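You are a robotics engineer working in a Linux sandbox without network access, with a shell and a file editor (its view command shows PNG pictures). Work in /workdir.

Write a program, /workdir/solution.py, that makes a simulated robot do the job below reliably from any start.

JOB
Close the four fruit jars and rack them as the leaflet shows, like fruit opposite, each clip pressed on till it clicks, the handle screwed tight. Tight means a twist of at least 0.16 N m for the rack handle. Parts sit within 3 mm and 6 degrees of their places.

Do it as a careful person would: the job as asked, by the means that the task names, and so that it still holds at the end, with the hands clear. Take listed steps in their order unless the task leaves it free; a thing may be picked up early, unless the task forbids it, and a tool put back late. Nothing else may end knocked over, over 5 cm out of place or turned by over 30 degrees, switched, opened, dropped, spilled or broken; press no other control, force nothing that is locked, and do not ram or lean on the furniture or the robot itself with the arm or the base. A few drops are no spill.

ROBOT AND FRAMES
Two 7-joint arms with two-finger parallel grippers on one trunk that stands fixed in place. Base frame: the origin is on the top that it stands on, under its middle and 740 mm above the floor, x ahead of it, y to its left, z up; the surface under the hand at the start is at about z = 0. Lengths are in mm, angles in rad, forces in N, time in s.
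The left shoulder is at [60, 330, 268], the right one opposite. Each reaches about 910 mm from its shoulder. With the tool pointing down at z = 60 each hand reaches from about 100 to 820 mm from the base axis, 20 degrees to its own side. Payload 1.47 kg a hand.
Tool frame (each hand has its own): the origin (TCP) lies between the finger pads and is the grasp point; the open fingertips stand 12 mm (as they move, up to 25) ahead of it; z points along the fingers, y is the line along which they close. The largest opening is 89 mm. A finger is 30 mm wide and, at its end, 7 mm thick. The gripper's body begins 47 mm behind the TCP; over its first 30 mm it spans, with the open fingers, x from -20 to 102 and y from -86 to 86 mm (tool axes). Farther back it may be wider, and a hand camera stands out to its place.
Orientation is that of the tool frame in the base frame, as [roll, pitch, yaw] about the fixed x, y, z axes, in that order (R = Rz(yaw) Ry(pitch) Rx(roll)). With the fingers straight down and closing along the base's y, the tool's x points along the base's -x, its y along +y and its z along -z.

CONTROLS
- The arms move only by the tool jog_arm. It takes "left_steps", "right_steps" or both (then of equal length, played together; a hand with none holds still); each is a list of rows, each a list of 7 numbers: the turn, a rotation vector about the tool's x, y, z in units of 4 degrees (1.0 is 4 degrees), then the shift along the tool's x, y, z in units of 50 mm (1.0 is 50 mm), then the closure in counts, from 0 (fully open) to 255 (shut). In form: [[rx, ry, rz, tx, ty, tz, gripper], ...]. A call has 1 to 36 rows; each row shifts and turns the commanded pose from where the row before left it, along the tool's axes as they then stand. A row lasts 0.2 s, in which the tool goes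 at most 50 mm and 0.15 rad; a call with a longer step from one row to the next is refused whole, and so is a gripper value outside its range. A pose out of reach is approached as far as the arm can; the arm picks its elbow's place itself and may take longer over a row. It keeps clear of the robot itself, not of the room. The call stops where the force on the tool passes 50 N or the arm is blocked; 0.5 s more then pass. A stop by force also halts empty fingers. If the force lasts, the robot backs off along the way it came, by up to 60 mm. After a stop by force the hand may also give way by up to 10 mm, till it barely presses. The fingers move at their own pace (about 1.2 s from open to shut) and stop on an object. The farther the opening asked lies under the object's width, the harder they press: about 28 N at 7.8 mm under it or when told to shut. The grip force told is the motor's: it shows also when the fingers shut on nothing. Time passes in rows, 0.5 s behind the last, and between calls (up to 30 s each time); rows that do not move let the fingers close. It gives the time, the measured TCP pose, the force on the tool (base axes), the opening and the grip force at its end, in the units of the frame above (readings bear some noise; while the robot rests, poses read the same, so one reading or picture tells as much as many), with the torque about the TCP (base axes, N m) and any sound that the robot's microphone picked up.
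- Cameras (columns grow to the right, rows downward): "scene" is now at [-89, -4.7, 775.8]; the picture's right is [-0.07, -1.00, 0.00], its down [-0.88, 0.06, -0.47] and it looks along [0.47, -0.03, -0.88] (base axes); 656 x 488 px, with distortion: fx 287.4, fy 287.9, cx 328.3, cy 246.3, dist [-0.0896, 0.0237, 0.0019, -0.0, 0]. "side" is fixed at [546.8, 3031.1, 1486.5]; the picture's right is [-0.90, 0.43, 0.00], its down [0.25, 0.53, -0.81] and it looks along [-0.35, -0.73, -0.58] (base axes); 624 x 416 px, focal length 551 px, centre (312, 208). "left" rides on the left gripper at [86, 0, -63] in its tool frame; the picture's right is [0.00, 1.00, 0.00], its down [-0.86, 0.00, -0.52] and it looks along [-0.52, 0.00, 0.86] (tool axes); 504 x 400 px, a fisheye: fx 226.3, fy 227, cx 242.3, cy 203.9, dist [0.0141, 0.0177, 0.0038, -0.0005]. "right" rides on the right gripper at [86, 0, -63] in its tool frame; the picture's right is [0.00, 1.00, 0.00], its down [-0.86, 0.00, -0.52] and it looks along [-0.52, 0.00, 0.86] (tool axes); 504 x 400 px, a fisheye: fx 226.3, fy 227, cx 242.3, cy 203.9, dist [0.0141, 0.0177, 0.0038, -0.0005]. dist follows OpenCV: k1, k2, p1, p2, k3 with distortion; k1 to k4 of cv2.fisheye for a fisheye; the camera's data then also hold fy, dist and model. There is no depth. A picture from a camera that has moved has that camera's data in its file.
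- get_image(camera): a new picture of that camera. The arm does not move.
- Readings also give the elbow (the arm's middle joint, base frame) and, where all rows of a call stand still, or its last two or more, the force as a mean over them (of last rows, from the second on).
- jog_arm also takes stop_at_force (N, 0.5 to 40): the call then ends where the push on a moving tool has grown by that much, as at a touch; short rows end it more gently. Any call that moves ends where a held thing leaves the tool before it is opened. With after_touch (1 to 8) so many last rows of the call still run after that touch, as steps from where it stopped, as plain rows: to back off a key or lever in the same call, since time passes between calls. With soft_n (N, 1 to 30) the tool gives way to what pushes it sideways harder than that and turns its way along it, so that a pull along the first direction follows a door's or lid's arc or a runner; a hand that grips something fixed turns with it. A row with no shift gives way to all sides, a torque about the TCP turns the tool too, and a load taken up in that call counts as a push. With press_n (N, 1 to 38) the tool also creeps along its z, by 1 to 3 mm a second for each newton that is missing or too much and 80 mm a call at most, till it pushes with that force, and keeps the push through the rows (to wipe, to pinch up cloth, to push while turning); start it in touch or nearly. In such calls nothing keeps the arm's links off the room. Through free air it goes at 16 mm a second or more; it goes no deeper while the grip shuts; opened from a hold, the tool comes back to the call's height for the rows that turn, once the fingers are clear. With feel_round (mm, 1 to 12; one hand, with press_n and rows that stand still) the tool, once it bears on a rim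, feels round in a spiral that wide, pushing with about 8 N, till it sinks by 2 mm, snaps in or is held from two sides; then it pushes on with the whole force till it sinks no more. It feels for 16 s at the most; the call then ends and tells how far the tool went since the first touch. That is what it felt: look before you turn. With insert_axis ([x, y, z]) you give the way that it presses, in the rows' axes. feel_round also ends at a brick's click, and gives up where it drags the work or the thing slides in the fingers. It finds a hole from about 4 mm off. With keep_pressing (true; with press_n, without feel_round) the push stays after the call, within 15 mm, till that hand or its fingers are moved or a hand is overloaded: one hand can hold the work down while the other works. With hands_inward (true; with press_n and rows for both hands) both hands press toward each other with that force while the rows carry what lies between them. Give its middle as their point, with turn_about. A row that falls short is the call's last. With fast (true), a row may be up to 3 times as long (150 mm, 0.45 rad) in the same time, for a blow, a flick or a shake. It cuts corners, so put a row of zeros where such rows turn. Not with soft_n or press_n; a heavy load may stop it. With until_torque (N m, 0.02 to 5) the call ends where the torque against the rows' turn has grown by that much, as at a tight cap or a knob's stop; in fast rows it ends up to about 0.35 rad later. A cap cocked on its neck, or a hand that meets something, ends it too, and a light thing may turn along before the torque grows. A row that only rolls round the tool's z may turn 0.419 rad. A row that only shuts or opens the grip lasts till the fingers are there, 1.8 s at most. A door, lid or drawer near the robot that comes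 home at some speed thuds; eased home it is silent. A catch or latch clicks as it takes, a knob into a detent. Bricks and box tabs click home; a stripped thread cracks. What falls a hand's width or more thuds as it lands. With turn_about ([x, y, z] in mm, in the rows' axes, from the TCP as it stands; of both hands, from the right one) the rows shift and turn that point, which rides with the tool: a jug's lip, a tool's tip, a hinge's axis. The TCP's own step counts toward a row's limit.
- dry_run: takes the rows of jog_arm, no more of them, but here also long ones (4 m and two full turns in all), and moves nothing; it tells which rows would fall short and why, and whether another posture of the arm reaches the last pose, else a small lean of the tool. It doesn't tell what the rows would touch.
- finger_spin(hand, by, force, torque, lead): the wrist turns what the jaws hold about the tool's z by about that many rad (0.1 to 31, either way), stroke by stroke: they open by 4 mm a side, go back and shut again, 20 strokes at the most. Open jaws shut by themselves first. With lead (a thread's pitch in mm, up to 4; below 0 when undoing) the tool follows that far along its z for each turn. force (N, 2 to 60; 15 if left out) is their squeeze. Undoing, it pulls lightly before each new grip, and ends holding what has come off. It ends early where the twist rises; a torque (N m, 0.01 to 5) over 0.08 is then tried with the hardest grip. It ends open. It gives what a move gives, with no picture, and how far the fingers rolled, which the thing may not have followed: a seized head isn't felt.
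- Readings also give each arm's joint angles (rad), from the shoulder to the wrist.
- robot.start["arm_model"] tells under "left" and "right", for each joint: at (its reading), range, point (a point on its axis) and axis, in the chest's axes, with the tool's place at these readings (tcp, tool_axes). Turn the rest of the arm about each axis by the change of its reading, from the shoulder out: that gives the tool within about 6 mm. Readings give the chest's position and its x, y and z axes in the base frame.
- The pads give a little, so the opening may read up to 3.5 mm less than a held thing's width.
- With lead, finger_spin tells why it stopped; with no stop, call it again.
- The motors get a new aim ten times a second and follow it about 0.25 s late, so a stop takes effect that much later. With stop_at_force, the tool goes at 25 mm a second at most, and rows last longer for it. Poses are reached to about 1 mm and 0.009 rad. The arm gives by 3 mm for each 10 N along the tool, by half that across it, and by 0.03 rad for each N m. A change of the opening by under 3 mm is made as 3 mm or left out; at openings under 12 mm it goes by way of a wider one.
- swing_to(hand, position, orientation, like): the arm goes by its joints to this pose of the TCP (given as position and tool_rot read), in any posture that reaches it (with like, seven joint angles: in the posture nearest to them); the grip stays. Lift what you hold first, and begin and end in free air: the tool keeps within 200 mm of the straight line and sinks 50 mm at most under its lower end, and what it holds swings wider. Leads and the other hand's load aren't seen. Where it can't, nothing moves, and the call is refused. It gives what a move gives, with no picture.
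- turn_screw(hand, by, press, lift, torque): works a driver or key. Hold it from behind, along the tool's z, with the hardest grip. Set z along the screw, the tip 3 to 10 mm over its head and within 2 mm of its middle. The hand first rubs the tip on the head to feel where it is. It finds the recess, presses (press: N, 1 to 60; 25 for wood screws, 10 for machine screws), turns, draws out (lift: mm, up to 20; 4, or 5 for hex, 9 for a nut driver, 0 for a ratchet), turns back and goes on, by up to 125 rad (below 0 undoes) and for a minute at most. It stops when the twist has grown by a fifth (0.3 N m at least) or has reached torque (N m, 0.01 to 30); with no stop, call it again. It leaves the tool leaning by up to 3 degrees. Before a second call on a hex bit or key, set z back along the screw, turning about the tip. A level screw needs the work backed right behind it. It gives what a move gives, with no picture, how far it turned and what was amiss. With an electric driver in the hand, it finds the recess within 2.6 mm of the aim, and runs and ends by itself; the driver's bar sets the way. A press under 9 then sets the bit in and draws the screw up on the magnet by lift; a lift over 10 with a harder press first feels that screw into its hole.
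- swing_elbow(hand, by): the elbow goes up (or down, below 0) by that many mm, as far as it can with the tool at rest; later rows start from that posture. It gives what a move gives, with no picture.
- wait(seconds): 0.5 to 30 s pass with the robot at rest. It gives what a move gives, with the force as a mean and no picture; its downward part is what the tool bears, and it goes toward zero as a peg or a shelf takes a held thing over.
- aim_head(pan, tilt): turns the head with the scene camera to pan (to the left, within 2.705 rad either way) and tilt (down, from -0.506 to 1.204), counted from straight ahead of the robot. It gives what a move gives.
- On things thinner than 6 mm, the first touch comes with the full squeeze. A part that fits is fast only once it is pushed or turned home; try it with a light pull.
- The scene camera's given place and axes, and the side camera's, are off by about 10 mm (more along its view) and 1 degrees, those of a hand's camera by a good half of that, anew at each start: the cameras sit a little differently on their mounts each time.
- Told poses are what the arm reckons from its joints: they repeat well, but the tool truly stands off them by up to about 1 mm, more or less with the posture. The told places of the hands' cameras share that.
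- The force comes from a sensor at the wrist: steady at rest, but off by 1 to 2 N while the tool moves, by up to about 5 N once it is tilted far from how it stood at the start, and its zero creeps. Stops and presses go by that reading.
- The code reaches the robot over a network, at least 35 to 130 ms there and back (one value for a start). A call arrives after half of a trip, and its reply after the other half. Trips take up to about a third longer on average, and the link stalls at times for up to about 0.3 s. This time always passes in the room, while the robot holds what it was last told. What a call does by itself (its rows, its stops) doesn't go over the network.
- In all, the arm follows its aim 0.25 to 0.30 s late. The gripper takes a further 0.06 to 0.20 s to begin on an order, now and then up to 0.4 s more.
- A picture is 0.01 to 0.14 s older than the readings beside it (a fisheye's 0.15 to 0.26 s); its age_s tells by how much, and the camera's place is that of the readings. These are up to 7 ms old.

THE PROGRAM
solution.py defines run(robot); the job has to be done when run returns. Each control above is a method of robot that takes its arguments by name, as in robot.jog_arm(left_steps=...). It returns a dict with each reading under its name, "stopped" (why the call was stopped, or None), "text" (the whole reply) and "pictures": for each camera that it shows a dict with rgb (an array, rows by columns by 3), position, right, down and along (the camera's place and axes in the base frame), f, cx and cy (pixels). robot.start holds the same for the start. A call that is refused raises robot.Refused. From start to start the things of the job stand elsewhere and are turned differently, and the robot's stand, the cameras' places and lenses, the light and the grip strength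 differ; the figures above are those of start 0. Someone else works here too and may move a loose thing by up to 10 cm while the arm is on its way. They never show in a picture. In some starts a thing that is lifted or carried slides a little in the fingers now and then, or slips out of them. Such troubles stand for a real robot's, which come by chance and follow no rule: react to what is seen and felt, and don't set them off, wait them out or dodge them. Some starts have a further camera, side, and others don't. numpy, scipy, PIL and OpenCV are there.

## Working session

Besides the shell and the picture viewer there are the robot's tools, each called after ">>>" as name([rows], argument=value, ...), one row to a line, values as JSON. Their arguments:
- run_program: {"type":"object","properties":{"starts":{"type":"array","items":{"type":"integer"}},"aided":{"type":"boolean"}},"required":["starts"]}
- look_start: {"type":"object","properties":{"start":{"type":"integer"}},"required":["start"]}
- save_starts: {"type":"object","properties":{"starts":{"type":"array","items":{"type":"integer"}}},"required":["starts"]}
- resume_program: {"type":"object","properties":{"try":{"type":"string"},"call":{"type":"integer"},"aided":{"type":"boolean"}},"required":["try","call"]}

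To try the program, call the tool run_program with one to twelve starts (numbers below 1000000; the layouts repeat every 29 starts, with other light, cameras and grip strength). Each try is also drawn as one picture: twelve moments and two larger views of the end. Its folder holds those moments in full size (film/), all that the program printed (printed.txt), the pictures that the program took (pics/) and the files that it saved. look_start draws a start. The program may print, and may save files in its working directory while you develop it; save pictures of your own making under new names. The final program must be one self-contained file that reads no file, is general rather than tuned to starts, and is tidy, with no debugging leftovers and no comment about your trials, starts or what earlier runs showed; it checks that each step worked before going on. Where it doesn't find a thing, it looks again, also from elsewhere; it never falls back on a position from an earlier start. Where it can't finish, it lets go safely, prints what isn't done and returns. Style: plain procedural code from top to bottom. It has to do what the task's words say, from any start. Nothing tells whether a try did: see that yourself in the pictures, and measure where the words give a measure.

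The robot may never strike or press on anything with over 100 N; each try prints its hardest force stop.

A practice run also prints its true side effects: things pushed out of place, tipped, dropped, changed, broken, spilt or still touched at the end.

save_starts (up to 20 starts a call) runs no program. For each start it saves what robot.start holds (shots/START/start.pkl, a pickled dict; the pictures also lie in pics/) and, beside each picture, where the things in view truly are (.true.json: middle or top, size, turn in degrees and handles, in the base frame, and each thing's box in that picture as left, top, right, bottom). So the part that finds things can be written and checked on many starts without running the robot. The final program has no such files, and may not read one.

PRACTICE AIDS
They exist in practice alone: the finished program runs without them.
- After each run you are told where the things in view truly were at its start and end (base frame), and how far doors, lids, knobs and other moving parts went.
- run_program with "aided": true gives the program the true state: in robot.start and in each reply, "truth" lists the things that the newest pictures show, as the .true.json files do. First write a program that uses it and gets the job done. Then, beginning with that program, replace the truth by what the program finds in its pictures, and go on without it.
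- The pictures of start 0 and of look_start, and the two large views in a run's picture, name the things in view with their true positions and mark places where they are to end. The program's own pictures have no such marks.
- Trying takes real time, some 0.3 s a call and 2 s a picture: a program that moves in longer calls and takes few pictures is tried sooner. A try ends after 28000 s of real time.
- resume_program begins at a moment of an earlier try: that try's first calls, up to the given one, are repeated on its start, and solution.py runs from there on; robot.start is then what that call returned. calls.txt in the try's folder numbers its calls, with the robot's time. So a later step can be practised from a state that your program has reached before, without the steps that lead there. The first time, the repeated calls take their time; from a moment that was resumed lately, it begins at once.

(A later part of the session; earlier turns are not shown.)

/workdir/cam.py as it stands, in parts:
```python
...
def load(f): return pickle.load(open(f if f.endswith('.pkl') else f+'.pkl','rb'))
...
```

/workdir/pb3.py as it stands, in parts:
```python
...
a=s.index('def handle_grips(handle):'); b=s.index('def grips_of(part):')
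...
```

>>> run_program(starts=[250,251,252,253,254,255,256,257,258,259,260,261], aided=false)

```text
start 250: the program ran to its end; ended at 1270 s after 874 calls; force stops 0; side effects: none; picture: runs/055_start250/film.png
truly, at the start (base frame, mm): preserving rack middle [389.0, -90.0, 15.0], turned -90.0 degrees; cherry jar middle [341.0, 116.0, 35.0], turned -69.0 degrees; rubber ring middle [289.0, -250.0, 18.0], turned -93.0 degrees; glass lid middle [165.0, 277.0, 7.0], turned -9.0 degrees; yellow plum jar middle [180.0, 67.0, 35.0], turned 65.0 degrees; rubber ring middle [284.0, -340.0, 18.0], turned -93.0 degrees; glass lid middle [367.0, 211.0, 7.0], turned -75.0 degrees; cherry jar middle [267.0, 221.0, 35.0], turned 17.0 degrees; rubber ring middle [379.0, -255.0, 18.0], turned -93.0 degrees; glass lid middle [432.0, 119.0, 7.0], turned 157.0 degrees; yellow plum jar middle [221.0, -87.0, 35.0], turned 114.0 degrees; rubber ring middle [374.0, -345.0, 18.0], turned -93.0 degrees; glass lid middle [471.0, 241.0, 7.0], turned 116.0 degrees; spring clip middle [497.0, -216.0, 8.0], turned 180.0 degrees; spring clip middle [469.0, -485.0, 8.0], turned 42.0 degrees; spring clip middle [480.0, -398.0, 8.0], turned -175.0 degrees
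truly, at the end (base frame, mm): preserving rack middle [389.0, -89.0, 15.0], turned -90.0 degrees; cherry jar middle [345.0, -133.0, 43.0], turned -18.0 degrees; rubber ring middle [434.0, -44.0, 70.0], turned -80.0 degrees; glass lid middle [433.0, -44.0, 78.0], turned 41.0 degrees; yellow plum jar middle [346.0, -45.0, 43.0], turned 15.0 degrees; rubber ring middle [345.0, -133.0, 70.0], turned -66.0 degrees; glass lid middle [344.0, -133.0, 78.0], turned -85.0 degrees; cherry jar middle [434.0, -44.0, 43.0], turned 27.0 degrees; rubber ring middle [347.0, -45.0, 70.0], turned -64.0 degrees; glass lid middle [433.0, -133.0, 78.0], turned 147.0 degrees; yellow plum jar middle [434.0, -132.0, 43.0], turned 64.0 degrees; rubber ring middle [434.0, -132.0, 70.0], turned -60.0 degrees; glass lid middle [346.0, -45.0, 78.0], turned 106.0 degrees; spring clip middle [434.0, -44.0, 79.0], turned -90.0 degrees; spring clip middle [434.0, -132.0, 79.0], turned 90.0 degrees; spring clip middle [345.0, -133.0, 79.0], turned -91.0 degrees

start 251: the program ran to its end; ended at 1512 s after 956 calls; force stops 0; side effects: none; picture: runs/055_start251/film.png
truly, at the start (base frame, mm): preserving rack middle [347.0, -234.0, 15.0], turned -86.0 degrees; cherry jar middle [444.0, -8.0, 35.0], turned -105.0 degrees; rubber ring middle [259.0, -430.0, 18.0], turned -90.0 degrees; glass lid middle [440.0, 176.0, 7.0], turned 180.0 degrees; yellow plum jar middle [169.0, -118.0, 35.0], turned -172.0 degrees; rubber ring middle [259.0, -520.0, 18.0], turned -90.0 degrees; glass lid middle [311.0, 153.0, 7.0], turned 94.0 degrees; cherry jar middle [143.0, 37.0, 35.0], turned 102.0 degrees; rubber ring middle [349.0, -430.0, 18.0], turned -90.0 degrees;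 glass lid middle [255.0, -78.0, 7.0], turned 83.0 degrees; yellow plum jar middle [320.0, 7.0, 35.0], turned -68.0 degrees; rubber ring middle [349.0, -520.0, 18.0], turned -90.0 degrees; glass lid middle [213.0, 129.0, 7.0], turned -176.0 degrees; spring clip middle [512.0, -534.0, 8.0], turned 1.0 degrees; spring clip middle [52.0, -441.0, 8.0], turned 58.0 degrees; spring clip middle [614.0, -532.0, 8.0], turned 129.0 degrees
truly, at the end (base frame, mm): preserving rack middle [347.0, -234.0, 15.0], turned -86.0 degrees; cherry jar middle [307.0, -280.0, 43.0], turned -132.0 degrees; rubber ring middle [300.0, -192.0, 70.0], turned -37.0 degrees; glass lid middle [388.0, -185.0, 78.0], turned 152.0 degrees; yellow plum jar middle [394.0, -273.0, 43.0], turned 143.0 degrees; rubber ring middle [394.0, -273.0, 70.0], turned -37.0 degrees; glass lid middle [300.0, -192.0, 78.0], turned 47.0 degrees; cherry jar middle [388.0, -186.0, 43.0], turned 34.0 degrees; rubber ring middle [389.0, -185.0, 70.0], turned -57.0 degrees; glass lid middle [394.0, -273.0, 78.0], turned 58.0 degrees; yellow plum jar middle [301.0, -192.0, 43.0], turned -15.0 degrees; rubber ring middle [308.0, -280.0, 70.0], turned -39.0 degrees; glass lid middle [307.0, -280.0, 78.0], turned 138.0 degrees; spring clip middle [307.0, -280.0, 79.0], turned 94.0 degrees; spring clip middle [388.0, -186.0, 79.0], turned 93.0 degrees; spring clip middle [301.0, -192.0, 79.0], turned 94.0 degrees
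Starting a step over: the clip has slipped out of the fingers.
Starting a step over: no hand can take the clip.
Starting a step over: the handle has slipped out of the fingers.
Starting a step over: the handle hasn't taken the thread.
Starting a step over: the handle is on its thread already.

start 252: the program ran to its end; ended at 1249 s after 843 calls; force stops 0; side effects: none; picture: runs/055_start252/film.png
truly, at the start (base frame, mm): preserving rack middle [387.0, -211.0, 15.0], turned -88.0 degrees; cherry jar middle [202.0, -142.0, 35.0], turned 120.0 degrees; rubber ring middle [309.0, -380.0, 18.0], turned -90.0 degrees; glass lid middle [317.0, 112.0, 7.0], turned -42.0 degrees; yellow plum jar middle [359.0, -22.0, 35.0], turned 45.0 degrees; rubber ring middle [309.0, -470.0, 18.0], turned -90.0 degrees; glass lid middle [476.0, 220.0, 7.0], turned 70.0 degrees; cherry jar middle [193.0, -229.0, 35.0], turned 8.0 degrees; rubber ring middle [399.0, -380.0, 18.0], turned -90.0 degrees; glass lid middle [454.0, -37.0, 7.0], turned -163.0 degrees; yellow plum jar middle [225.0, 27.0, 35.0], turned -103.0 degrees; rubber ring middle [399.0, -470.0, 18.0], turned -90.0 degrees; glass lid middle [497.0, 55.0, 7.0], turned -87.0 degrees; spring clip middle [589.0, -526.0, 8.0], turned -36.0 degrees; spring clip middle [210.0, -550.0, 8.0], turned -56.0 degrees; spring clip middle [489.0, -385.0, 8.0], turned -132.0 degrees
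truly, at the end (base frame, mm): preserving rack middle [387.0, -211.0, 15.0], turned -88.0 degrees; cherry jar middle [430.0, -164.0, 43.0], turned 72.0 degrees; rubber ring middle [340.0, -168.0, 70.0], turned -52.0 degrees; glass lid middle [340.0, -168.0, 78.0], turned -30.0 degrees; yellow plum jar middle [433.0, -254.0, 43.0], turned 57.0 degrees; rubber ring middle [433.0, -254.0, 70.0], turned -63.0 degrees; glass lid middle [430.0, -164.0, 78.0], turned 42.0 degrees; cherry jar middle [345.0, -256.0, 43.0], turned 1.0 degrees; rubber ring middle [430.0, -164.0, 70.0], turned -58.0 degrees; glass lid middle [433.0, -254.0, 78.0], turned -151.0 degrees; yellow plum jar middle [340.0, -168.0, 43.0], turned 148.0 degrees; rubber ring middle [344.0, -256.0, 70.0], turned -57.0 degrees; glass lid middle [344.0, -255.0, 78.0], turned -121.0 degrees; spring clip middle [340.0, -168.0, 79.0], turned 92.0 degrees; spring clip middle [345.0, -256.0, 79.0], turned 92.0 degrees; spring clip middle [430.0, -164.0, 79.0], turned 92.0 degrees

start 253: the program ran to its end; ended at 2141 s after 1532 calls; force stops 0; side effects: none; picture: runs/055_start253/film.png
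truly, at the start (base frame, mm): preserving rack middle [313.0, -314.0, 15.0], turned 177.0 degrees; cherry jar middle [136.0, -195.0, 35.0], turned 73.0 degrees; rubber ring middle [257.0, -487.0, 18.0], turned -95.0 degrees; glass lid middle [249.0, 133.0, 7.0], turned -59.0 degrees; yellow plum jar middle [353.0, -141.0, 35.0], turned -99.0 degrees; rubber ring middle [249.0, -576.0, 18.0], turned -95.0 degrees; glass lid middle [392.0, 74.0, 7.0], turned -100.0 degrees; cherry jar middle [216.0, 20.0, 35.0], turned 171.0 degrees; rubber ring middle [347.0, -495.0, 18.0], turned -95.0 degrees; glass lid middle [472.0, -163.0, 7.0], turned 51.0 degrees; yellow plum jar middle [380.0, -49.0, 35.0], turned -179.0 degrees; rubber ring middle [339.0, -584.0, 18.0], turned -95.0 degrees; glass lid middle [465.0, -46.0, 7.0], turned -75.0 degrees; spring clip middle [474.0, -358.0, 8.0], turned -63.0 degrees; spring clip middle [494.0, -678.0, 8.0], turned -129.0 degrees; spring clip middle [160.0, -553.0, 8.0], turned -63.0 degrees
truly, at the end (base frame, mm): preserving rack middle [313.0, -313.0, 15.0], turned 178.0 degrees; cherry jar middle [267.0, -355.0, 43.0], turned 56.0 degrees; rubber ring middle [361.0, -270.0, 70.0], turned -47.0 degrees; glass lid middle [361.0, -270.0, 78.0], turned -109.0 degrees; yellow plum jar middle [354.0, -360.0, 43.0], turned -91.0 degrees; rubber ring middle [266.0, -355.0, 70.0], turned -41.0 degrees; glass lid middle [272.0, -266.0, 78.0], turned -112.0 degrees; cherry jar middle [360.0, -271.0, 43.0], turned 60.0 degrees; rubber ring middle [272.0, -266.0, 70.0], turned -78.0 degrees; glass lid middle [353.0, -360.0, 78.0], turned -61.0 degrees; yellow plum jar middle [272.0, -266.0, 43.0], turned 168.0 degrees; rubber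 ring middle [354.0, -360.0, 70.0], turned -49.0 degrees; glass lid middle [266.0, -355.0, 78.0], turned 30.0 degrees; spring clip middle [360.0, -271.0, 79.0], turned -92.0 degrees; spring clip middle [354.0, -360.0, 79.0], turned 87.0 degrees; spring clip middle [267.0, -355.0, 79.0], turned 87.0 degrees
Starting a step over: the ring sits askew in the fingers.
Starting a step over: the ring has slipped out of the fingers.
Starting a step over: the lid is upside down.
Starting a step over: the lid is upside down.
Starting a step over: the handle doesn't let the fingers down.
Starting a step over: the handle has slipped out of the fingers.

start 254: the program ran to its end; ended at 1301 s after 852 calls; force stops 0; side effects: none; picture: runs/055_start254/film.png
truly, at the start (base frame, mm): preserving rack middle [418.0, -64.0, 15.0], turned 6.0 degrees; cherry jar middle [195.0, 347.0, 35.0], turned -77.0 degrees; rubber ring middle [218.0, -268.0, 18.0], turned -77.0 degrees; glass lid middle [287.0, 265.0, 7.0], turned 31.0 degrees; yellow plum jar middle [129.0, 144.0, 35.0], turned -143.0 degrees; rubber ring middle [238.0, -355.0, 18.0], turned -77.0 degrees; glass lid middle [487.0, 320.0, 7.0], turned 174.0 degrees; cherry jar middle [295.0, 105.0, 35.0], turned -99.0 degrees; rubber ring middle [305.0, -247.0, 18.0], turned -77.0 degrees; glass lid middle [385.0, 126.0, 7.0], turned 112.0 degrees; yellow plum jar middle [210.0, 12.0, 35.0], turned 12.0 degrees; rubber ring middle [326.0, -334.0, 18.0], turned -77.0 degrees; glass lid middle [485.0, 110.0, 7.0], turned 174.0 degrees; spring clip middle [260.0, -111.0, 8.0], turned 4.0 degrees; spring clip middle [463.0, -464.0, 8.0], turned 90.0 degrees; spring clip middle [356.0, -495.0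, 8.0], turned 108.0 degrees
truly, at the end (base frame, mm): preserving rack middle [418.0, -64.0, 15.0], turned 6.0 degrees; cherry jar middle [458.0, -15.0, 43.0], turned -1.0 degrees; rubber ring middle [372.0, -24.0, 70.0], turned -59.0 degrees; glass lid middle [372.0, -24.0, 78.0], turned 48.0 degrees; yellow plum jar middle [371.0, -24.0, 43.0], turned 135.0 degrees; rubber ring middle [466.0, -102.0, 70.0], turned -37.0 degrees; glass lid middle [457.0, -14.0, 78.0], turned 131.0 degrees; cherry jar middle [380.0, -112.0, 43.0], turned 158.0 degrees; rubber ring middle [457.0, -14.0, 70.0], turned -57.0 degrees; glass lid middle [380.0, -112.0, 78.0], turned 149.0 degrees; yellow plum jar middle [466.0, -102.0, 43.0], turned 29.0 degrees; rubber ring middle [380.0, -113.0, 70.0], turned -56.0 degrees; glass lid middle [465.0, -102.0, 78.0], turned -169.0 degrees; spring clip middle [458.0, -15.0, 79.0], turned -84.0 degrees; spring clip middle [380.0, -112.0, 79.0], turned 96.0 degrees; spring clip middle [466.0, -102.0, 79.0], turned 96.0 degrees

start 255: the program ran to its end; ended at 1345 s after 903 calls; force stops 0; side effects: none; picture: runs/055_start255/film.png
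truly, at the start (base frame, mm): preserving rack middle [392.0, -293.0, 15.0], turned -86.0 degrees; cherry jar middle [297.0, -105.0, 35.0], turned 152.0 degrees; rubber ring middle [238.0, -524.0, 18.0], turned -63.0 degrees; glass lid middle [143.0, -70.0, 7.0], turned -133.0 degrees; yellow plum jar middle [216.0, -267.0, 35.0], turned -64.0 degrees; rubber ring middle [278.0, -605.0, 18.0], turned -63.0 degrees; glass lid middle [495.0, 89.0, 7.0], turned -86.0 degrees; cherry jar middle [407.0, -44.0, 35.0], turned -108.0 degrees; rubber ring middle [319.0, -484.0, 18.0], turned -63.0 degrees; glass lid middle [416.0, -127.0, 7.0], turned -85.0 degrees; yellow plum jar middle [248.0, 170.0, 35.0], turned -121.0 degrees; rubber ring middle [359.0, -565.0, 18.0], turned -63.0 degrees; glass lid middle [311.0, 47.0, 7.0], turned -49.0 degrees; spring clip middle [485.0, -472.0, 8.0], turned -86.0 degrees; spring clip middle [478.0, -567.0, 8.0], turned -117.0 degrees; spring clip middle [494.0, -662.0, 8.0], turned 6.0 degrees
truly, at the end (base frame, mm): preserving rack middle [392.0, -293.0, 15.0], turned -86.0 degrees; cherry jar middle [353.0, -341.0, 43.0], turned 27.0 degrees; rubber ring middle [344.0, -252.0, 70.0], turned -28.0 degrees; glass lid middle [353.0, -342.0, 78.0], turned 142.0 degrees; yellow plum jar middle [439.0, -333.0, 43.0], turned -10.0 degrees; rubber ring middle [439.0, -333.0, 70.0], turned -7.0 degrees; glass lid middle [433.0, -246.0, 78.0], turned -112.0 degrees; cherry jar middle [434.0, -246.0, 43.0], turned -154.0 degrees; rubber ring middle [434.0, -246.0, 70.0], turned -26.0 degrees; glass lid middle [438.0, -333.0, 78.0], turned -153.0 degrees; yellow plum jar middle [345.0, -253.0, 43.0], turned 151.0 degrees; rubber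 ring middle [353.0, -341.0, 70.0], turned -48.0 degrees; glass lid middle [344.0, -252.0, 78.0], turned -95.0 degrees; spring clip middle [434.0, -246.0, 79.0], turned 94.0 degrees; spring clip middle [345.0, -253.0, 79.0], turned 94.0 degrees; spring clip middle [439.0, -333.0, 79.0], turned 94.0 degrees
Starting a step over: the handle isn't where it was.

start 256: the program ran to its end; ended at 1164 s after 779 calls; force stops 0; side effects: none; picture: runs/055_start256/film.png
truly, at the start (base frame, mm): preserving rack middle [395.0, -223.0, 15.0], turned -88.0 degrees; cherry jar middle [107.0, -21.0, 35.0], turned -2.0 degrees; rubber ring middle [298.0, -476.0, 18.0], turned -99.0 degrees; glass lid middle [284.0, 174.0, 7.0], turned -3.0 degrees; yellow plum jar middle [232.0, -222.0, 35.0], turned -149.0 degrees; rubber ring middle [283.0, -564.0, 18.0], turned -99.0 degrees; glass lid middle [476.0, 157.0, 7.0], turned 126.0 degrees; cherry jar middle [333.0, 73.0, 35.0], turned -128.0 degrees; rubber ring middle [387.0, -490.0, 18.0], turned -99.0 degrees; glass lid middle [286.0, -46.0, 7.0], turned 110.0 degrees; yellow plum jar middle [447.0, 41.0, 35.0], turned 166.0 degrees; rubber ring middle [372.0, -579.0, 18.0], turned -99.0 degrees; glass lid middle [184.0, -133.0, 7.0], turned -3.0 degrees; spring clip middle [486.0, -432.0, 21.0], turned 6.0 degrees; spring clip middle [586.0, -626.0, 8.0], turned 154.0 degrees; spring clip middle [614.0, -522.0, 8.0], turned 150.0 degrees
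truly, at the end (base frame, mm): preserving rack middle [395.0, -223.0, 15.0], turned -88.0 degrees; cherry jar middle [353.0, -269.0, 43.0], turned -70.0 degrees; rubber ring middle [439.0, -178.0, 70.0], turned -46.0 degrees; glass lid middle [439.0, -179.0, 78.0], turned -51.0 degrees; yellow plum jar middle [442.0, -266.0, 43.0], turned -157.0 degrees; rubber ring middle [354.0, -270.0, 70.0], turned -31.0 degrees; glass lid middle [351.0, -181.0, 78.0], turned 98.0 degrees; cherry jar middle [439.0, -178.0, 43.0], turned -156.0 degrees; rubber ring middle [350.0, -181.0, 70.0], turned -47.0 degrees; glass lid middle [353.0, -270.0, 78.0], turned 62.0 degrees; yellow plum jar middle [351.0, -180.0, 43.0], turned 158.0 degrees; rubber ring middle [441.0, -266.0, 70.0], turned -48.0 degrees; glass lid middle [441.0, -266.0, 78.0], turned -92.0 degrees; spring clip middle [439.0, -178.0, 79.0], turned -88.0 degrees; spring clip middle [442.0, -266.0, 79.0], turned 92.0 degrees; spring clip middle [351.0, -180.0, 79.0], turned -88.0 degrees

start 257: the program ran to its end; ended at 1350 s after 935 calls; force stops 0; side effects: none; picture: runs/055_start257/film.png
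truly, at the start (base frame, mm): preserving rack middle [407.0, -273.0, 15.0], turned -93.0 degrees; cherry jar middle [173.0, -229.0, 35.0], turned 77.0 degrees; rubber ring middle [279.0, -490.0, 18.0], turned -97.0 degrees; glass lid middle [236.0, -101.0, 7.0], turned -2.0 degrees; yellow plum jar middle [232.0, -335.0, 35.0], turned 84.0 degrees; rubber ring middle [267.0, -579.0, 18.0], turned -97.0 degrees; glass lid middle [459.0, 95.0, 7.0], turned -12.0 degrees; cherry jar middle [190.0, 19.0, 35.0], turned 170.0 degrees; rubber ring middle [368.0, -501.0, 18.0], turned -97.0 degrees; glass lid middle [463.0, -111.0, 7.0], turned 21.0 degrees; yellow plum jar middle [317.0, 60.0, 35.0], turned -97.0 degrees; rubber ring middle [356.0, -591.0, 18.0], turned -97.0 degrees; glass lid middle [373.0, -83.0, 7.0], turned -117.0 degrees; spring clip middle [640.0, -673.0, 8.0], turned 20.0 degrees; spring clip middle [474.0, -474.0, 8.0], turned 26.0 degrees; spring clip middle [550.0, -607.0, 8.0], turned 168.0 degrees
truly, at the end (base frame, mm): preserving rack middle [408.0, -273.0, 15.0], turned -93.0 degrees; cherry jar middle [362.0, -315.0, 43.0], turned -16.0 degrees; rubber ring middle [454.0, -231.0, 70.0], turned -51.0 degrees; glass lid middle [361.0, -315.0, 78.0], turned -54.0 degrees; yellow plum jar middle [450.0, -321.0, 43.0], turned 170.0 degrees; rubber ring middle [361.0, -316.0, 70.0], turned -49.0 degrees; glass lid middle [455.0, -231.0, 78.0], turned -46.0 degrees; cherry jar middle [455.0, -231.0, 43.0], turned 115.0 degrees; rubber ring middle [366.0, -226.0, 70.0], turned -52.0 degrees; glass lid middle [450.0, -321.0, 78.0], turned 28.0 degrees; yellow plum jar middle [366.0, -226.0, 43.0], turned -55.0 degrees; rubber ring middle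 [449.0, -321.0, 70.0], turned -49.0 degrees; glass lid middle [365.0, -226.0, 78.0], turned -132.0 degrees; spring clip middle [362.0, -315.0, 79.0], turned -93.0 degrees; spring clip middle [455.0, -231.0, 79.0], turned 87.0 degrees; spring clip middle [366.0, -226.0, 79.0], turned 87.0 degrees
Starting a step over: the plum isn't between the fingers.
Starting a step over: the handle isn't where it was.

start 258: the program ran to its end; ended at 1364 s after 870 calls; force stops 0; side effects: none; picture: runs/055_start258/film.png
truly, at the start (base frame, mm): preserving rack middle [332.0, -60.0, 15.0], turned 0.0 degrees; cherry jar middle [164.0, 57.0, 35.0], turned 5.0 degrees; rubber ring middle [259.0, -230.0, 18.0], turned -90.0 degrees; glass lid middle [287.0, 244.0, 7.0], turned 178.0 degrees; yellow plum jar middle [290.0, 93.0, 35.0], turned -81.0 degrees; rubber ring middle [259.0, -320.0, 18.0], turned -90.0 degrees; glass lid middle [422.0, 375.0, 7.0], turned 13.0 degrees; cherry jar middle [197.0, 407.0, 35.0], turned 155.0 degrees; rubber ring middle [349.0, -230.0, 18.0], turned -90.0 degrees; glass lid middle [451.0, 146.0, 7.0], turned -94.0 degrees; yellow plum jar middle [201.0, 216.0, 35.0], turned 160.0 degrees; rubber ring middle [349.0, -320.0, 18.0], turned -90.0 degrees; glass lid middle [402.0, 236.0, 7.0], turned -90.0 degrees; spring clip middle [480.0, -422.0, 8.0], turned 46.0 degrees; spring clip middle [450.0, -297.0, 8.0], turned 66.0 degrees; spring clip middle [177.0, -97.0, 8.0], turned 147.0 degrees
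truly, at the end (base frame, mm): preserving rack middle [333.0, -60.0, 15.0], turned 0.0 degrees; cherry jar middle [289.0, -103.0, 43.0], turned -87.0 degrees; rubber ring middle [377.0, -14.0, 70.0], turned -55.0 degrees; glass lid middle [290.0, -14.0, 78.0], turned 147.0 degrees; yellow plum jar middle [376.0, -103.0, 43.0], turned -72.0 degrees; rubber ring middle [289.0, -103.0, 70.0], turned -82.0 degrees; glass lid middle [378.0, -14.0, 78.0], turned -37.0 degrees; cherry jar middle [377.0, -15.0, 43.0], turned -116.0 degrees; rubber ring middle [290.0, -14.0, 70.0], turned -61.0 degrees; glass lid middle [375.0, -102.0, 78.0], turned -64.0 degrees; yellow plum jar middle [289.0, -14.0, 43.0], turned 129.0 degrees; rubber ring middle [376.0, -102.0, 70.0], turned -81.0 degrees; glass lid middle [289.0, -102.0, 78.0], turned -121.0 degrees; spring clip middle [376.0, -103.0, 79.0], turned 89.0 degrees; spring clip middle [289.0, -14.0, 79.0], turned 90.0 degrees; spring clip middle [377.0, -15.0, 79.0], turned 90.0 degrees

start 259: the program ran to its end; ended at 1307 s after 899 calls; force stops 0; side effects: none; picture: runs/055_start259/film.png
truly, at the start (base frame, mm): preserving rack middle [371.0, -102.0, 15.0], turned -92.0 degrees; cherry jar middle [157.0, 145.0, 35.0], turned 179.0 degrees; rubber ring middle [309.0, -280.0, 18.0], turned -90.0 degrees; glass lid middle [350.0, 197.0, 7.0], turned 19.0 degrees; yellow plum jar middle [155.0, -75.0, 35.0], turned -21.0 degrees; rubber ring middle [309.0, -370.0, 18.0], turned -90.0 degrees; glass lid middle [439.0, 264.0, 7.0], turned 73.0 degrees; cherry jar middle [193.0, 13.0, 35.0], turned -78.0 degrees; rubber ring middle [399.0, -280.0, 18.0], turned -90.0 degrees; glass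 lid middle [333.0, 81.0, 7.0], turned 171.0 degrees; yellow plum jar middle [223.0, 246.0, 35.0], turned -50.0 degrees; rubber ring middle [399.0, -370.0, 18.0], turned -90.0 degrees; glass lid middle [425.0, 102.0, 7.0], turned 25.0 degrees; spring clip middle [146.0, -198.0, 8.0], turned 32.0 degrees; spring clip middle [492.0, -271.0, 8.0], turned 15.0 degrees; spring clip middle [519.0, -166.0, 8.0], turned 115.0 degrees
truly, at the end (base frame, mm): preserving rack middle [372.0, -102.0, 15.0], turned -92.0 degrees; cherry jar middle [417.0, -60.0, 43.0], turned 167.0 degrees; rubber ring middle [330.0, -58.0, 70.0], turned -62.0 degrees; glass lid middle [330.0, -59.0, 78.0], turned 6.0 degrees; yellow plum jar middle [415.0, -148.0, 43.0], turned 8.0 degrees; rubber ring middle [415.0, -148.0, 70.0], turned -58.0 degrees; glass lid middle [418.0, -61.0, 78.0], turned 42.0 degrees; cherry jar middle [327.0, -145.0, 43.0], turned -50.0 degrees; rubber ring middle [417.0, -60.0, 70.0], turned -61.0 degrees; glass lid middle [415.0, -149.0, 78.0], turned 159.0 degrees; yellow plum jar middle [330.0, -58.0, 43.0], turned -82.0 degrees; rubber ring middle [327.0, -145.0, 70.0], turned -43.0 degrees; glass lid middle [327.0, -145.0, 78.0], turned -7.0 degrees; spring clip middle [330.0, -58.0, 79.0], turned -91.0 degrees; spring clip middle [327.0, -145.0, 79.0], turned -92.0 degrees; spring clip middle [417.0, -60.0, 79.0], turned -91.0 degrees
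Starting a step over: the handle doesn't let the fingers down.

start 260: the program ran to its end; ended at 1351 s after 911 calls; force stops 0; side effects: none; picture: runs/055_start260/film.png
truly, at the start (base frame, mm): preserving rack middle [368.0, -31.0, 15.0], turned -95.0 degrees; cherry jar middle [179.0, -12.0, 35.0], turned -153.0 degrees; rubber ring middle [174.0, -243.0, 18.0], turned -75.0 degrees; glass lid middle [176.0, 337.0, 7.0], turned 156.0 degrees; yellow plum jar middle [284.0, 266.0, 35.0], turned 118.0 degrees; rubber ring middle [198.0, -330.0, 18.0], turned -75.0 degrees; glass lid middle [387.0, 325.0, 7.0], turned 171.0 degrees; cherry jar middle [125.0, 80.0, 35.0], turned 10.0 degrees; rubber ring middle [261.0, -219.0, 18.0], turned -75.0 degrees; glass lid middle [325.0, 142.0, 7.0], turned 20.0 degrees; yellow plum jar middle [22.0, 160.0, 35.0], turned 69.0 degrees; rubber ring middle [285.0, -306.0, 18.0], turned -75.0 degrees; glass lid middle [453.0, 201.0, 7.0], turned -100.0 degrees; spring clip middle [531.0, -421.0, 8.0], turned -147.0 degrees; spring clip middle [552.0, -325.0, 8.0], turned 176.0 degrees; spring clip middle [424.0, -274.0, 8.0], turned -129.0 degrees
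truly, at the end (base frame, mm): preserving rack middle [369.0, -31.0, 15.0], turned -96.0 degrees; cherry jar middle [322.0, -71.0, 43.0], turned 152.0 degrees; rubber ring middle [331.0, 16.0, 70.0], turned -52.0 degrees; glass lid middle [418.0, 7.0, 78.0], turned 101.0 degrees; yellow plum jar middle [331.0, 16.0, 43.0], turned 26.0 degrees; rubber ring middle [411.0, -79.0, 70.0], turned -26.0 degrees; glass lid middle [331.0, 17.0, 78.0], turned 155.0 degrees; cherry jar middle [417.0, 7.0, 43.0], turned -23.0 degrees; rubber ring middle [417.0, 7.0, 70.0], turned -44.0 degrees; glass lid middle [411.0, -79.0, 78.0], turned 24.0 degrees; yellow plum jar middle [410.0, -79.0, 43.0], turned -88.0 degrees; rubber ring middle [322.0, -72.0, 70.0], turned -70.0 degrees; glass lid middle [322.0, -72.0, 78.0], turned -136.0 degrees; spring clip middle [410.0, -79.0, 79.0], turned -96.0 degrees; spring clip middle [331.0, 16.0, 79.0], turned 84.0 degrees; spring clip middle [417.0, 7.0, 79.0], turned -96.0 degrees
Starting a step over: the plum isn't between the fingers.

start 261: the program ran to its end; ended at 1428 s after 1001 calls; force stops 0; side effects: none; picture: runs/055_start261/film.png
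truly, at the start (base frame, mm): preserving rack middle [414.0, -76.0, 15.0], turned -93.0 degrees; cherry jar middle [229.0, -4.0, 35.0], turned 7.0 degrees; rubber ring middle [319.0, -286.0, 18.0], turned -89.0 degrees; glass lid middle [245.0, 129.0, 7.0], turned 82.0 degrees; yellow plum jar middle [141.0, -62.0, 35.0], turned -44.0 degrees; rubber ring middle [321.0, -376.0, 18.0], turned -89.0 degrees; glass lid middle [281.0, 316.0, 7.0], turned -94.0 degrees; cherry jar middle [424.0, 327.0, 35.0], turned -137.0 degrees; rubber ring middle [409.0, -284.0, 18.0], turned -89.0 degrees; glass lid middle [368.0, 116.0, 7.0], turned 90.0 degrees; yellow plum jar middle [147.0, 145.0, 35.0], turned 39.0 degrees; rubber ring middle [411.0, -374.0, 18.0], turned -89.0 degrees; glass lid middle [390.0, 220.0, 7.0], turned -173.0 degrees; spring clip middle [598.0, -358.0, 8.0], turned 96.0 degrees; spring clip middle [504.0, -257.0, 8.0], turned -68.0 degrees; spring clip middle [426.0, -494.0, 8.0], turned -141.0 degrees
truly, at the end (base frame, mm): preserving rack middle [416.0, -76.0, 15.0], turned -93.0 degrees; cherry jar middle [371.0, -118.0, 43.0], turned -83.0 degrees; rubber ring middle [373.0, -29.0, 70.0], turned -60.0 degrees; glass lid middle [371.0, -118.0, 78.0], turned 50.0 degrees; yellow plum jar middle [459.0, -122.0, 43.0], turned -38.0 degrees; rubber ring middle [459.0, -122.0, 70.0], turned -62.0 degrees; glass lid middle [463.0, -35.0, 78.0], turned -125.0 degrees; cherry jar middle [462.0, -35.0, 43.0], turned 12.0 degrees; rubber ring middle [463.0, -35.0, 70.0], turned -62.0 degrees; glass lid middle [459.0, -122.0, 78.0], turned 78.0 degrees; yellow plum jar middle [373.0, -29.0, 43.0], turned -52.0 degrees; rubber ring middle [371.0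, -118.0, 70.0], turned -39.0 degrees; glass lid middle [373.0, -29.0, 78.0], turned -165.0 degrees; spring clip middle [371.0, -118.0, 79.0], turned -93.0 degrees; spring clip middle [462.0, -35.0, 79.0], turned -91.0 degrees; spring clip middle [459.0, -122.0, 79.0], turned -92.0 degrees
Starting a step over: the ring doesn't sit right.
Starting a step over: the ring doesn't sit right.
Starting a step over: the clip isn't between the fingers.
Starting a step over: the handle isn't where it was.
```

```bash
cd /workdir; ls runs/055_start250 runs/055_start250/film; ls runs/055_start250/pics | tail -5; tail -5 runs/055_start250/calls.txt; python -c "
from PIL import Image;import glob
for f in sorted(glob.glob('runs/055_start250/film/*'))[-4:]: print(f,Image.open(f).size if f.endswith('g') else '')"
```

```text
runs/055_start250:
calls.txt
film
film.png
pics
printed.txt
solution.py

runs/055_start250/film:
00_0s.png
01_37s.png
02_87s.png
03_139s.png
04_219s.png
05_303s.png
06_466s.png
07_643s.png
08_792s.png
09_930s.png
10_1145s.png
11_1270s.png
811_left.png
820_left.json
820_left.png
825_left.json
825_left.png
870 1264.0 s swing_to
871 1265.9 s swing_to
872 1266.9 s swing_to
873 1268.8 s swing_to
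874 1269.8 s swing_to
runs/055_start250/film/08_792s.png (640, 400)
runs/055_start250/film/09_930s.png (640, 400)
runs/055_start250/film/10_1145s.png (640, 400)
runs/055_start250/film/11_1270s.png (640, 400)
```

```bash
cd /workdir && cat > ends.py <<'E'
import sys,glob,cv2,numpy as np,json
run=sys.argv[1]; ims=[]
for d in sorted(glob.glob(f'runs/{run}_*')):
    f=sorted(glob.glob(d+'/film/*.png'))[-1]; im=cv2.imread(f)
    b,g,r=[im[...,k].astype(int) for k in range(3)]
    m=((g-r>4)&(g-b>4)).astype(np.float32); m[:,:200]=0; m[:120]=0
    s=cv2.blur(m,(45,45)); y,x=np.unravel_index(s.argmax(),s.shape)
    c=cv2.resize(cv2.getRectSubPix(im,(96,96),(float(x),float(y)-8)),None,fx=3.4,fy=3.4,interpolation=cv2.INTER_CUBIC)
    c=np.clip(c*1.3,0,255).astype(np.uint8); cv2.putText(c,d[-3:],(4,18),0,0.6,(0,255,255),2); ims.append(c)
while len(ims)%4: ims.append(ims[0]*0)
cv2.imwrite('v/a.png',np.vstack([np.hstack(ims[k:k+4]) for k in range(0,len(ims),4)]))
E
python ends.py 055
```

```text
(no output)
```

View /workdir/v/a.png

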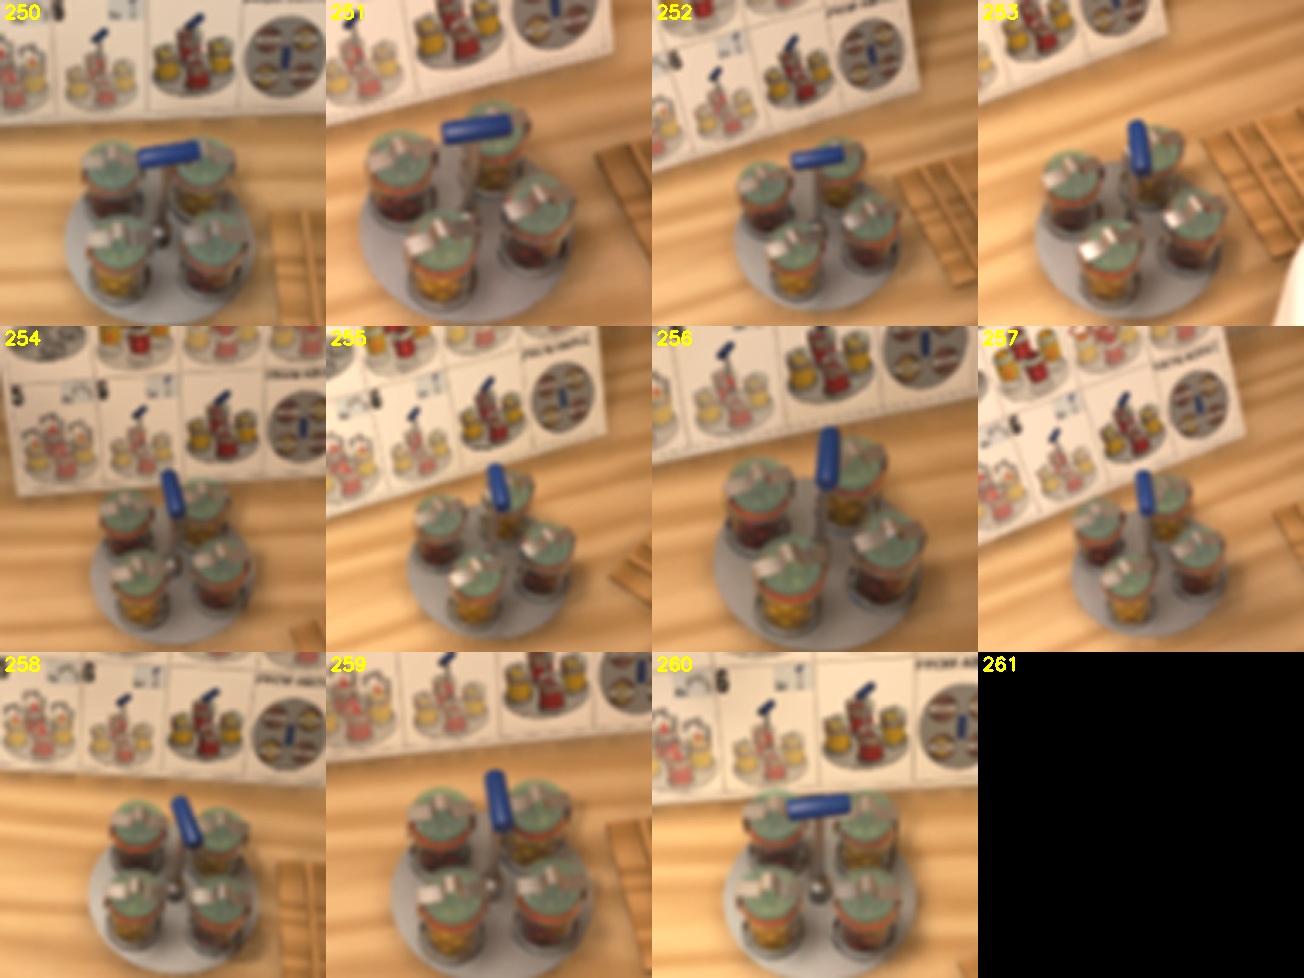

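```bash
cd /workdir && ls runs/055_start261/film; python -c "
import cv2,glob,numpy as np
f=sorted(glob.glob('runs/055_start261/film/*.png'))[-1]; im=cv2.imread(f); print(f,im.shape,im.mean())
cv2.imwrite('v/a.png',cv2.resize(im,None,fx=2,fy=2,interpolation=cv2.INTER_CUBIC))"
```

```text
00_0s.png
01_50s.png
02_84s.png
03_148s.png
04_233s.png
05_359s.png
06_494s.png
07_678s.png
08_836s.png
09_1032s.png
10_1207s.png
11_1428s.png
runs/055_start261/film/11_1428s.png (400, 640, 3) 86.79430598958334
```

View /workdir/runs/055_start261/film.png

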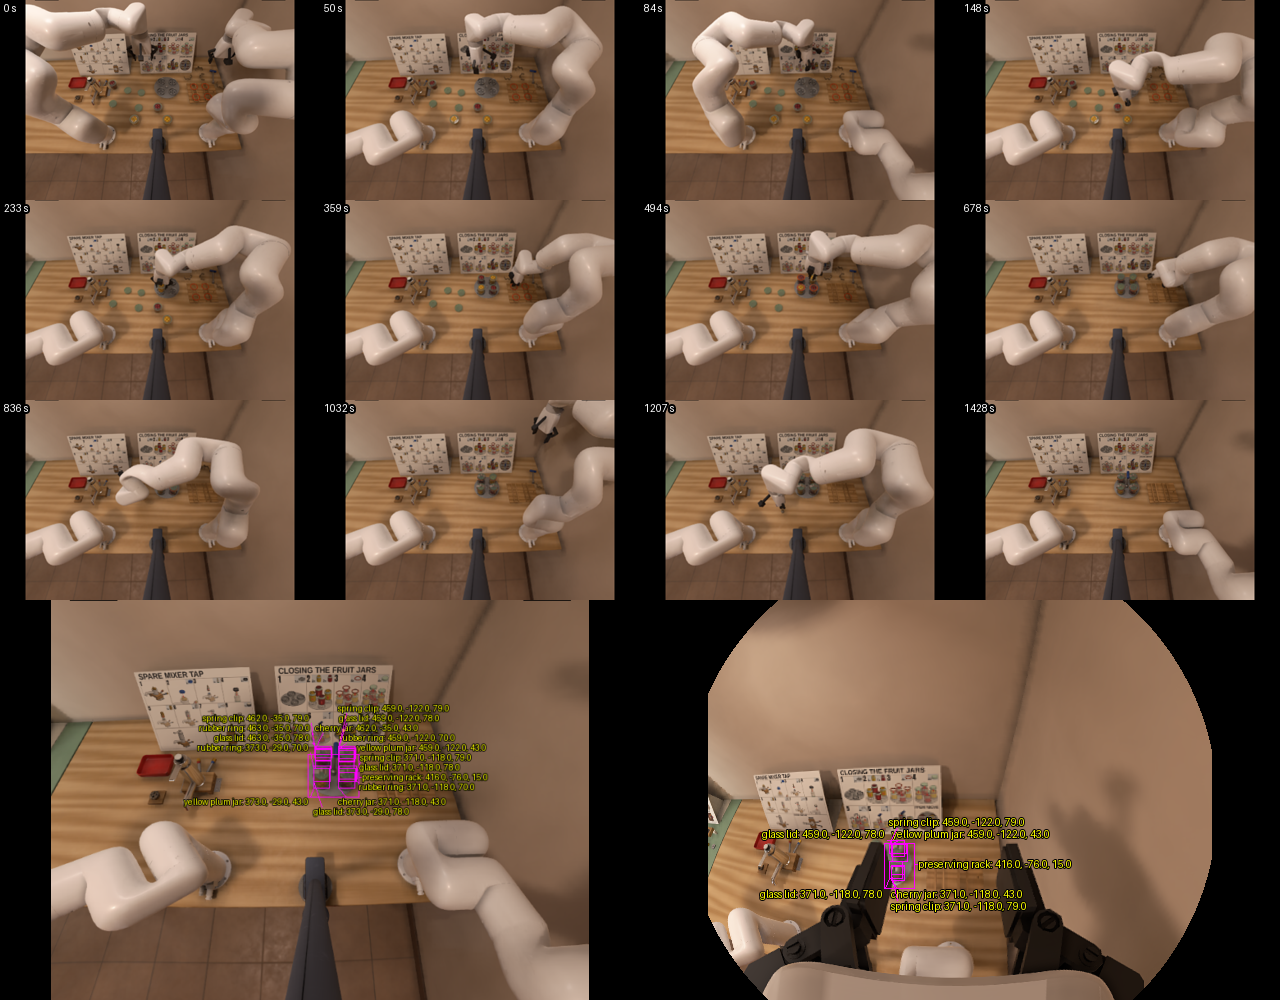

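```bash
cd /workdir; python - <<'E'
import glob,json,re
d='runs/055_start253'
T={}
for l in open(d+'/calls.txt'):
    w=l.split()
    if w and w[0].isdigit(): T[int(w[0])]=(float(w[1]),w[3])
imgs=[k for k,v in T.items() if v[1]=='get_image']
out=[]
for k in imgs:
    f=glob.glob(f'{d}/pics/{k:03d}_*.json')
    if not f: continue
    j=json.load(open(f[0])); 
    if 400<T[k][0]<1400: out.append(f"{k}:{T[k][0]:.0f}{f[0].split('_')[-1][0]}{[round(x) for x in j['position']]}")
print(' '.join(out))
E
python -c "
import cv2,glob,numpy as np
im=cv2.imread('runs/055_start261/film/11_1428s.png'); cv2.imwrite('v/b.png',np.clip(cv2.resize(im[140:240,300:400],None,fx=4,fy=4,interpolation=cv2.INTER_CUBIC)*1.6,0,255).astype(np.uint8))"
```

```text
358:494r[268, -179, 250] 403:568r[326, -438, 256] 481:679r[437, -338, 233]
```

View /workdir/v/b.png

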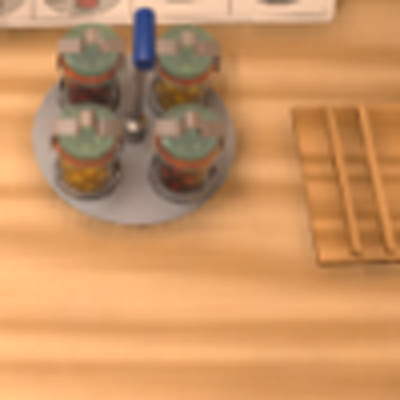

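```bash
cd /workdir && ls runs/055_start253/pics | grep png | sort -n | tr '\n' ' '; grep get_image runs/055_start253/calls.txt | awk '{printf "%s:%s ",$1,int($2)}'; cat runs/055_start253/pics/$(ls runs/055_start253/pics | grep json | sort -n | sed -n 50p)
```

```text
000_left.png 000_right.png 000_scene.png 000_side.png 011_left.png 014_left.png 018_left.png 021_left.png 031_right.png 035_right.png 039_right.png 043_right.png 048_right.png 050_right.png 053_right.png 058_right.png 062_right.png 078_left.png 081_left.png 085_left.png 087_left.png 092_left.png 109_right.png 111_right.png 113_right.png 117_right.png 120_right.png 124_right.png 127_right.png 130_right.png 134_right.png 137_right.png 140_right.png 142_right.png 146_right.png 158_right.png 166_right.png 170_right.png 182_right.png 192_right.png 207_left.png 220_left.png 230_left.png 234_left.png 245_left.png 278_left.png 293_right.png 303_right.png 313_right.png 317_right.png 337_right.png 349_right.png 358_right.png 363_right.png 373_right.png 380_right.png 385_right.png 399_right.png 403_right.png 407_right.png 410_right.png 447_right.png 465_right.png 481_right.png 485_right.png 495_right.png 502_right.png 509_right.png 519_right.png 528_right.png 534_right.png 545_right.png 554_right.png 559_right.png 577_right.png 728_right.png 733_right.png 758_right.png 776_right.png 812_left.png 823_left.png 973_right.png 978_right.png 1003_right.png 1024_right.png 1058_left.png 1070_left.png 1097_left.png 1101_left.png 1112_left.png 1121_left.png 1137_right.png 1163_right.png 1173_right.png 1223_right.png 1247_right.png 1271_right.png 1281_right.png 1299_right.png 1327_right.png 1338_right.png 1355_right.png 1382_right.png 1392_right.png 1415_right.png 1425_right.png 1429_right.png 1435_right.png 1447_right.png 1487_right.png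 1500_right.png 1503_right.png 1507_right.png 1511_right.png 1520_right.png 1524_right.png 9:13 12:16 15:19 18:22 26:33 29:37 33:42 36:44 40:51 42:53 44:56 48:64 51:67 64:86 67:90 70:94 72:95 76:103 90:130 92:132 94:134 97:138 100:142 103:145 106:147 109:150 112:154 115:158 117:161 119:163 122:182 133:197 140:208 144:213 155:229 164:243 177:259 189:277 198:289 202:294 212:308 243:344 257:365 267:378 276:390 280:393 299:419 310:433 319:444 323:448 333:461 340:470 344:474 358:493 361:498 365:506 368:514 403:567 420:592 435:616 439:621 449:634 456:643 462:652 472:667 481:679 486:686 497:703 506:714 511:720 527:743 671:904 676:910 700:951 718:980 753:1031 763:1048 911:1213 916:1220 940:1261 960:1292 994:1340 1006:1358 1032:1386 1036:1391 1047:1407 1056:1418 1071:1438 1097:1477 1107:1491 1156:1545 1180:1579 1203:1615 1213:1629 1231:1652 1258:1694 1269:1710 1286:1733 1312:1772 1322:1788 1345:1817 1355:1833 1359:1839 1365:1848 1376:1865 1416:1918 1429:1935 1432:1938 1436:1946 1440:1951 1448:1962 1452:1967 {"position": [408.9, -430.5, 186.7], "right": [0.8658, -0.5004, 0.0016], "down": [-0.4292, -0.741, 0.5164], "along": [-0.2573, -0.4477, -0.8563], "f": 226.3, "cx": 242.3, "cy": 203.9, "fy": 227.0, "dist": [0.0141, 0.0177, 0.0038, -0.0005], "model": "fisheye", "age_s": 0.23}
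```

```bash
cd /workdir && python - <<'E'
import cv2,numpy as np,glob
ims=[]
for k in (373,380,447,465,481,485,502,519,528,554,559,577,728,733,758,776,812,823,973,1024):
    f=glob.glob(f'runs/055_start253/pics/{k}_*.png')[0]; im=cv2.imread(f)[60:330,100:390].copy()
    cv2.putText(im,str(k),(4,18),0,0.6,(0,255,255),2); ims.append(im)
cv2.imwrite('v/a.png',np.vstack([np.hstack(ims[k:k+5]) for k in range(0,20,5)]))
E
```

```text
(no output)
```

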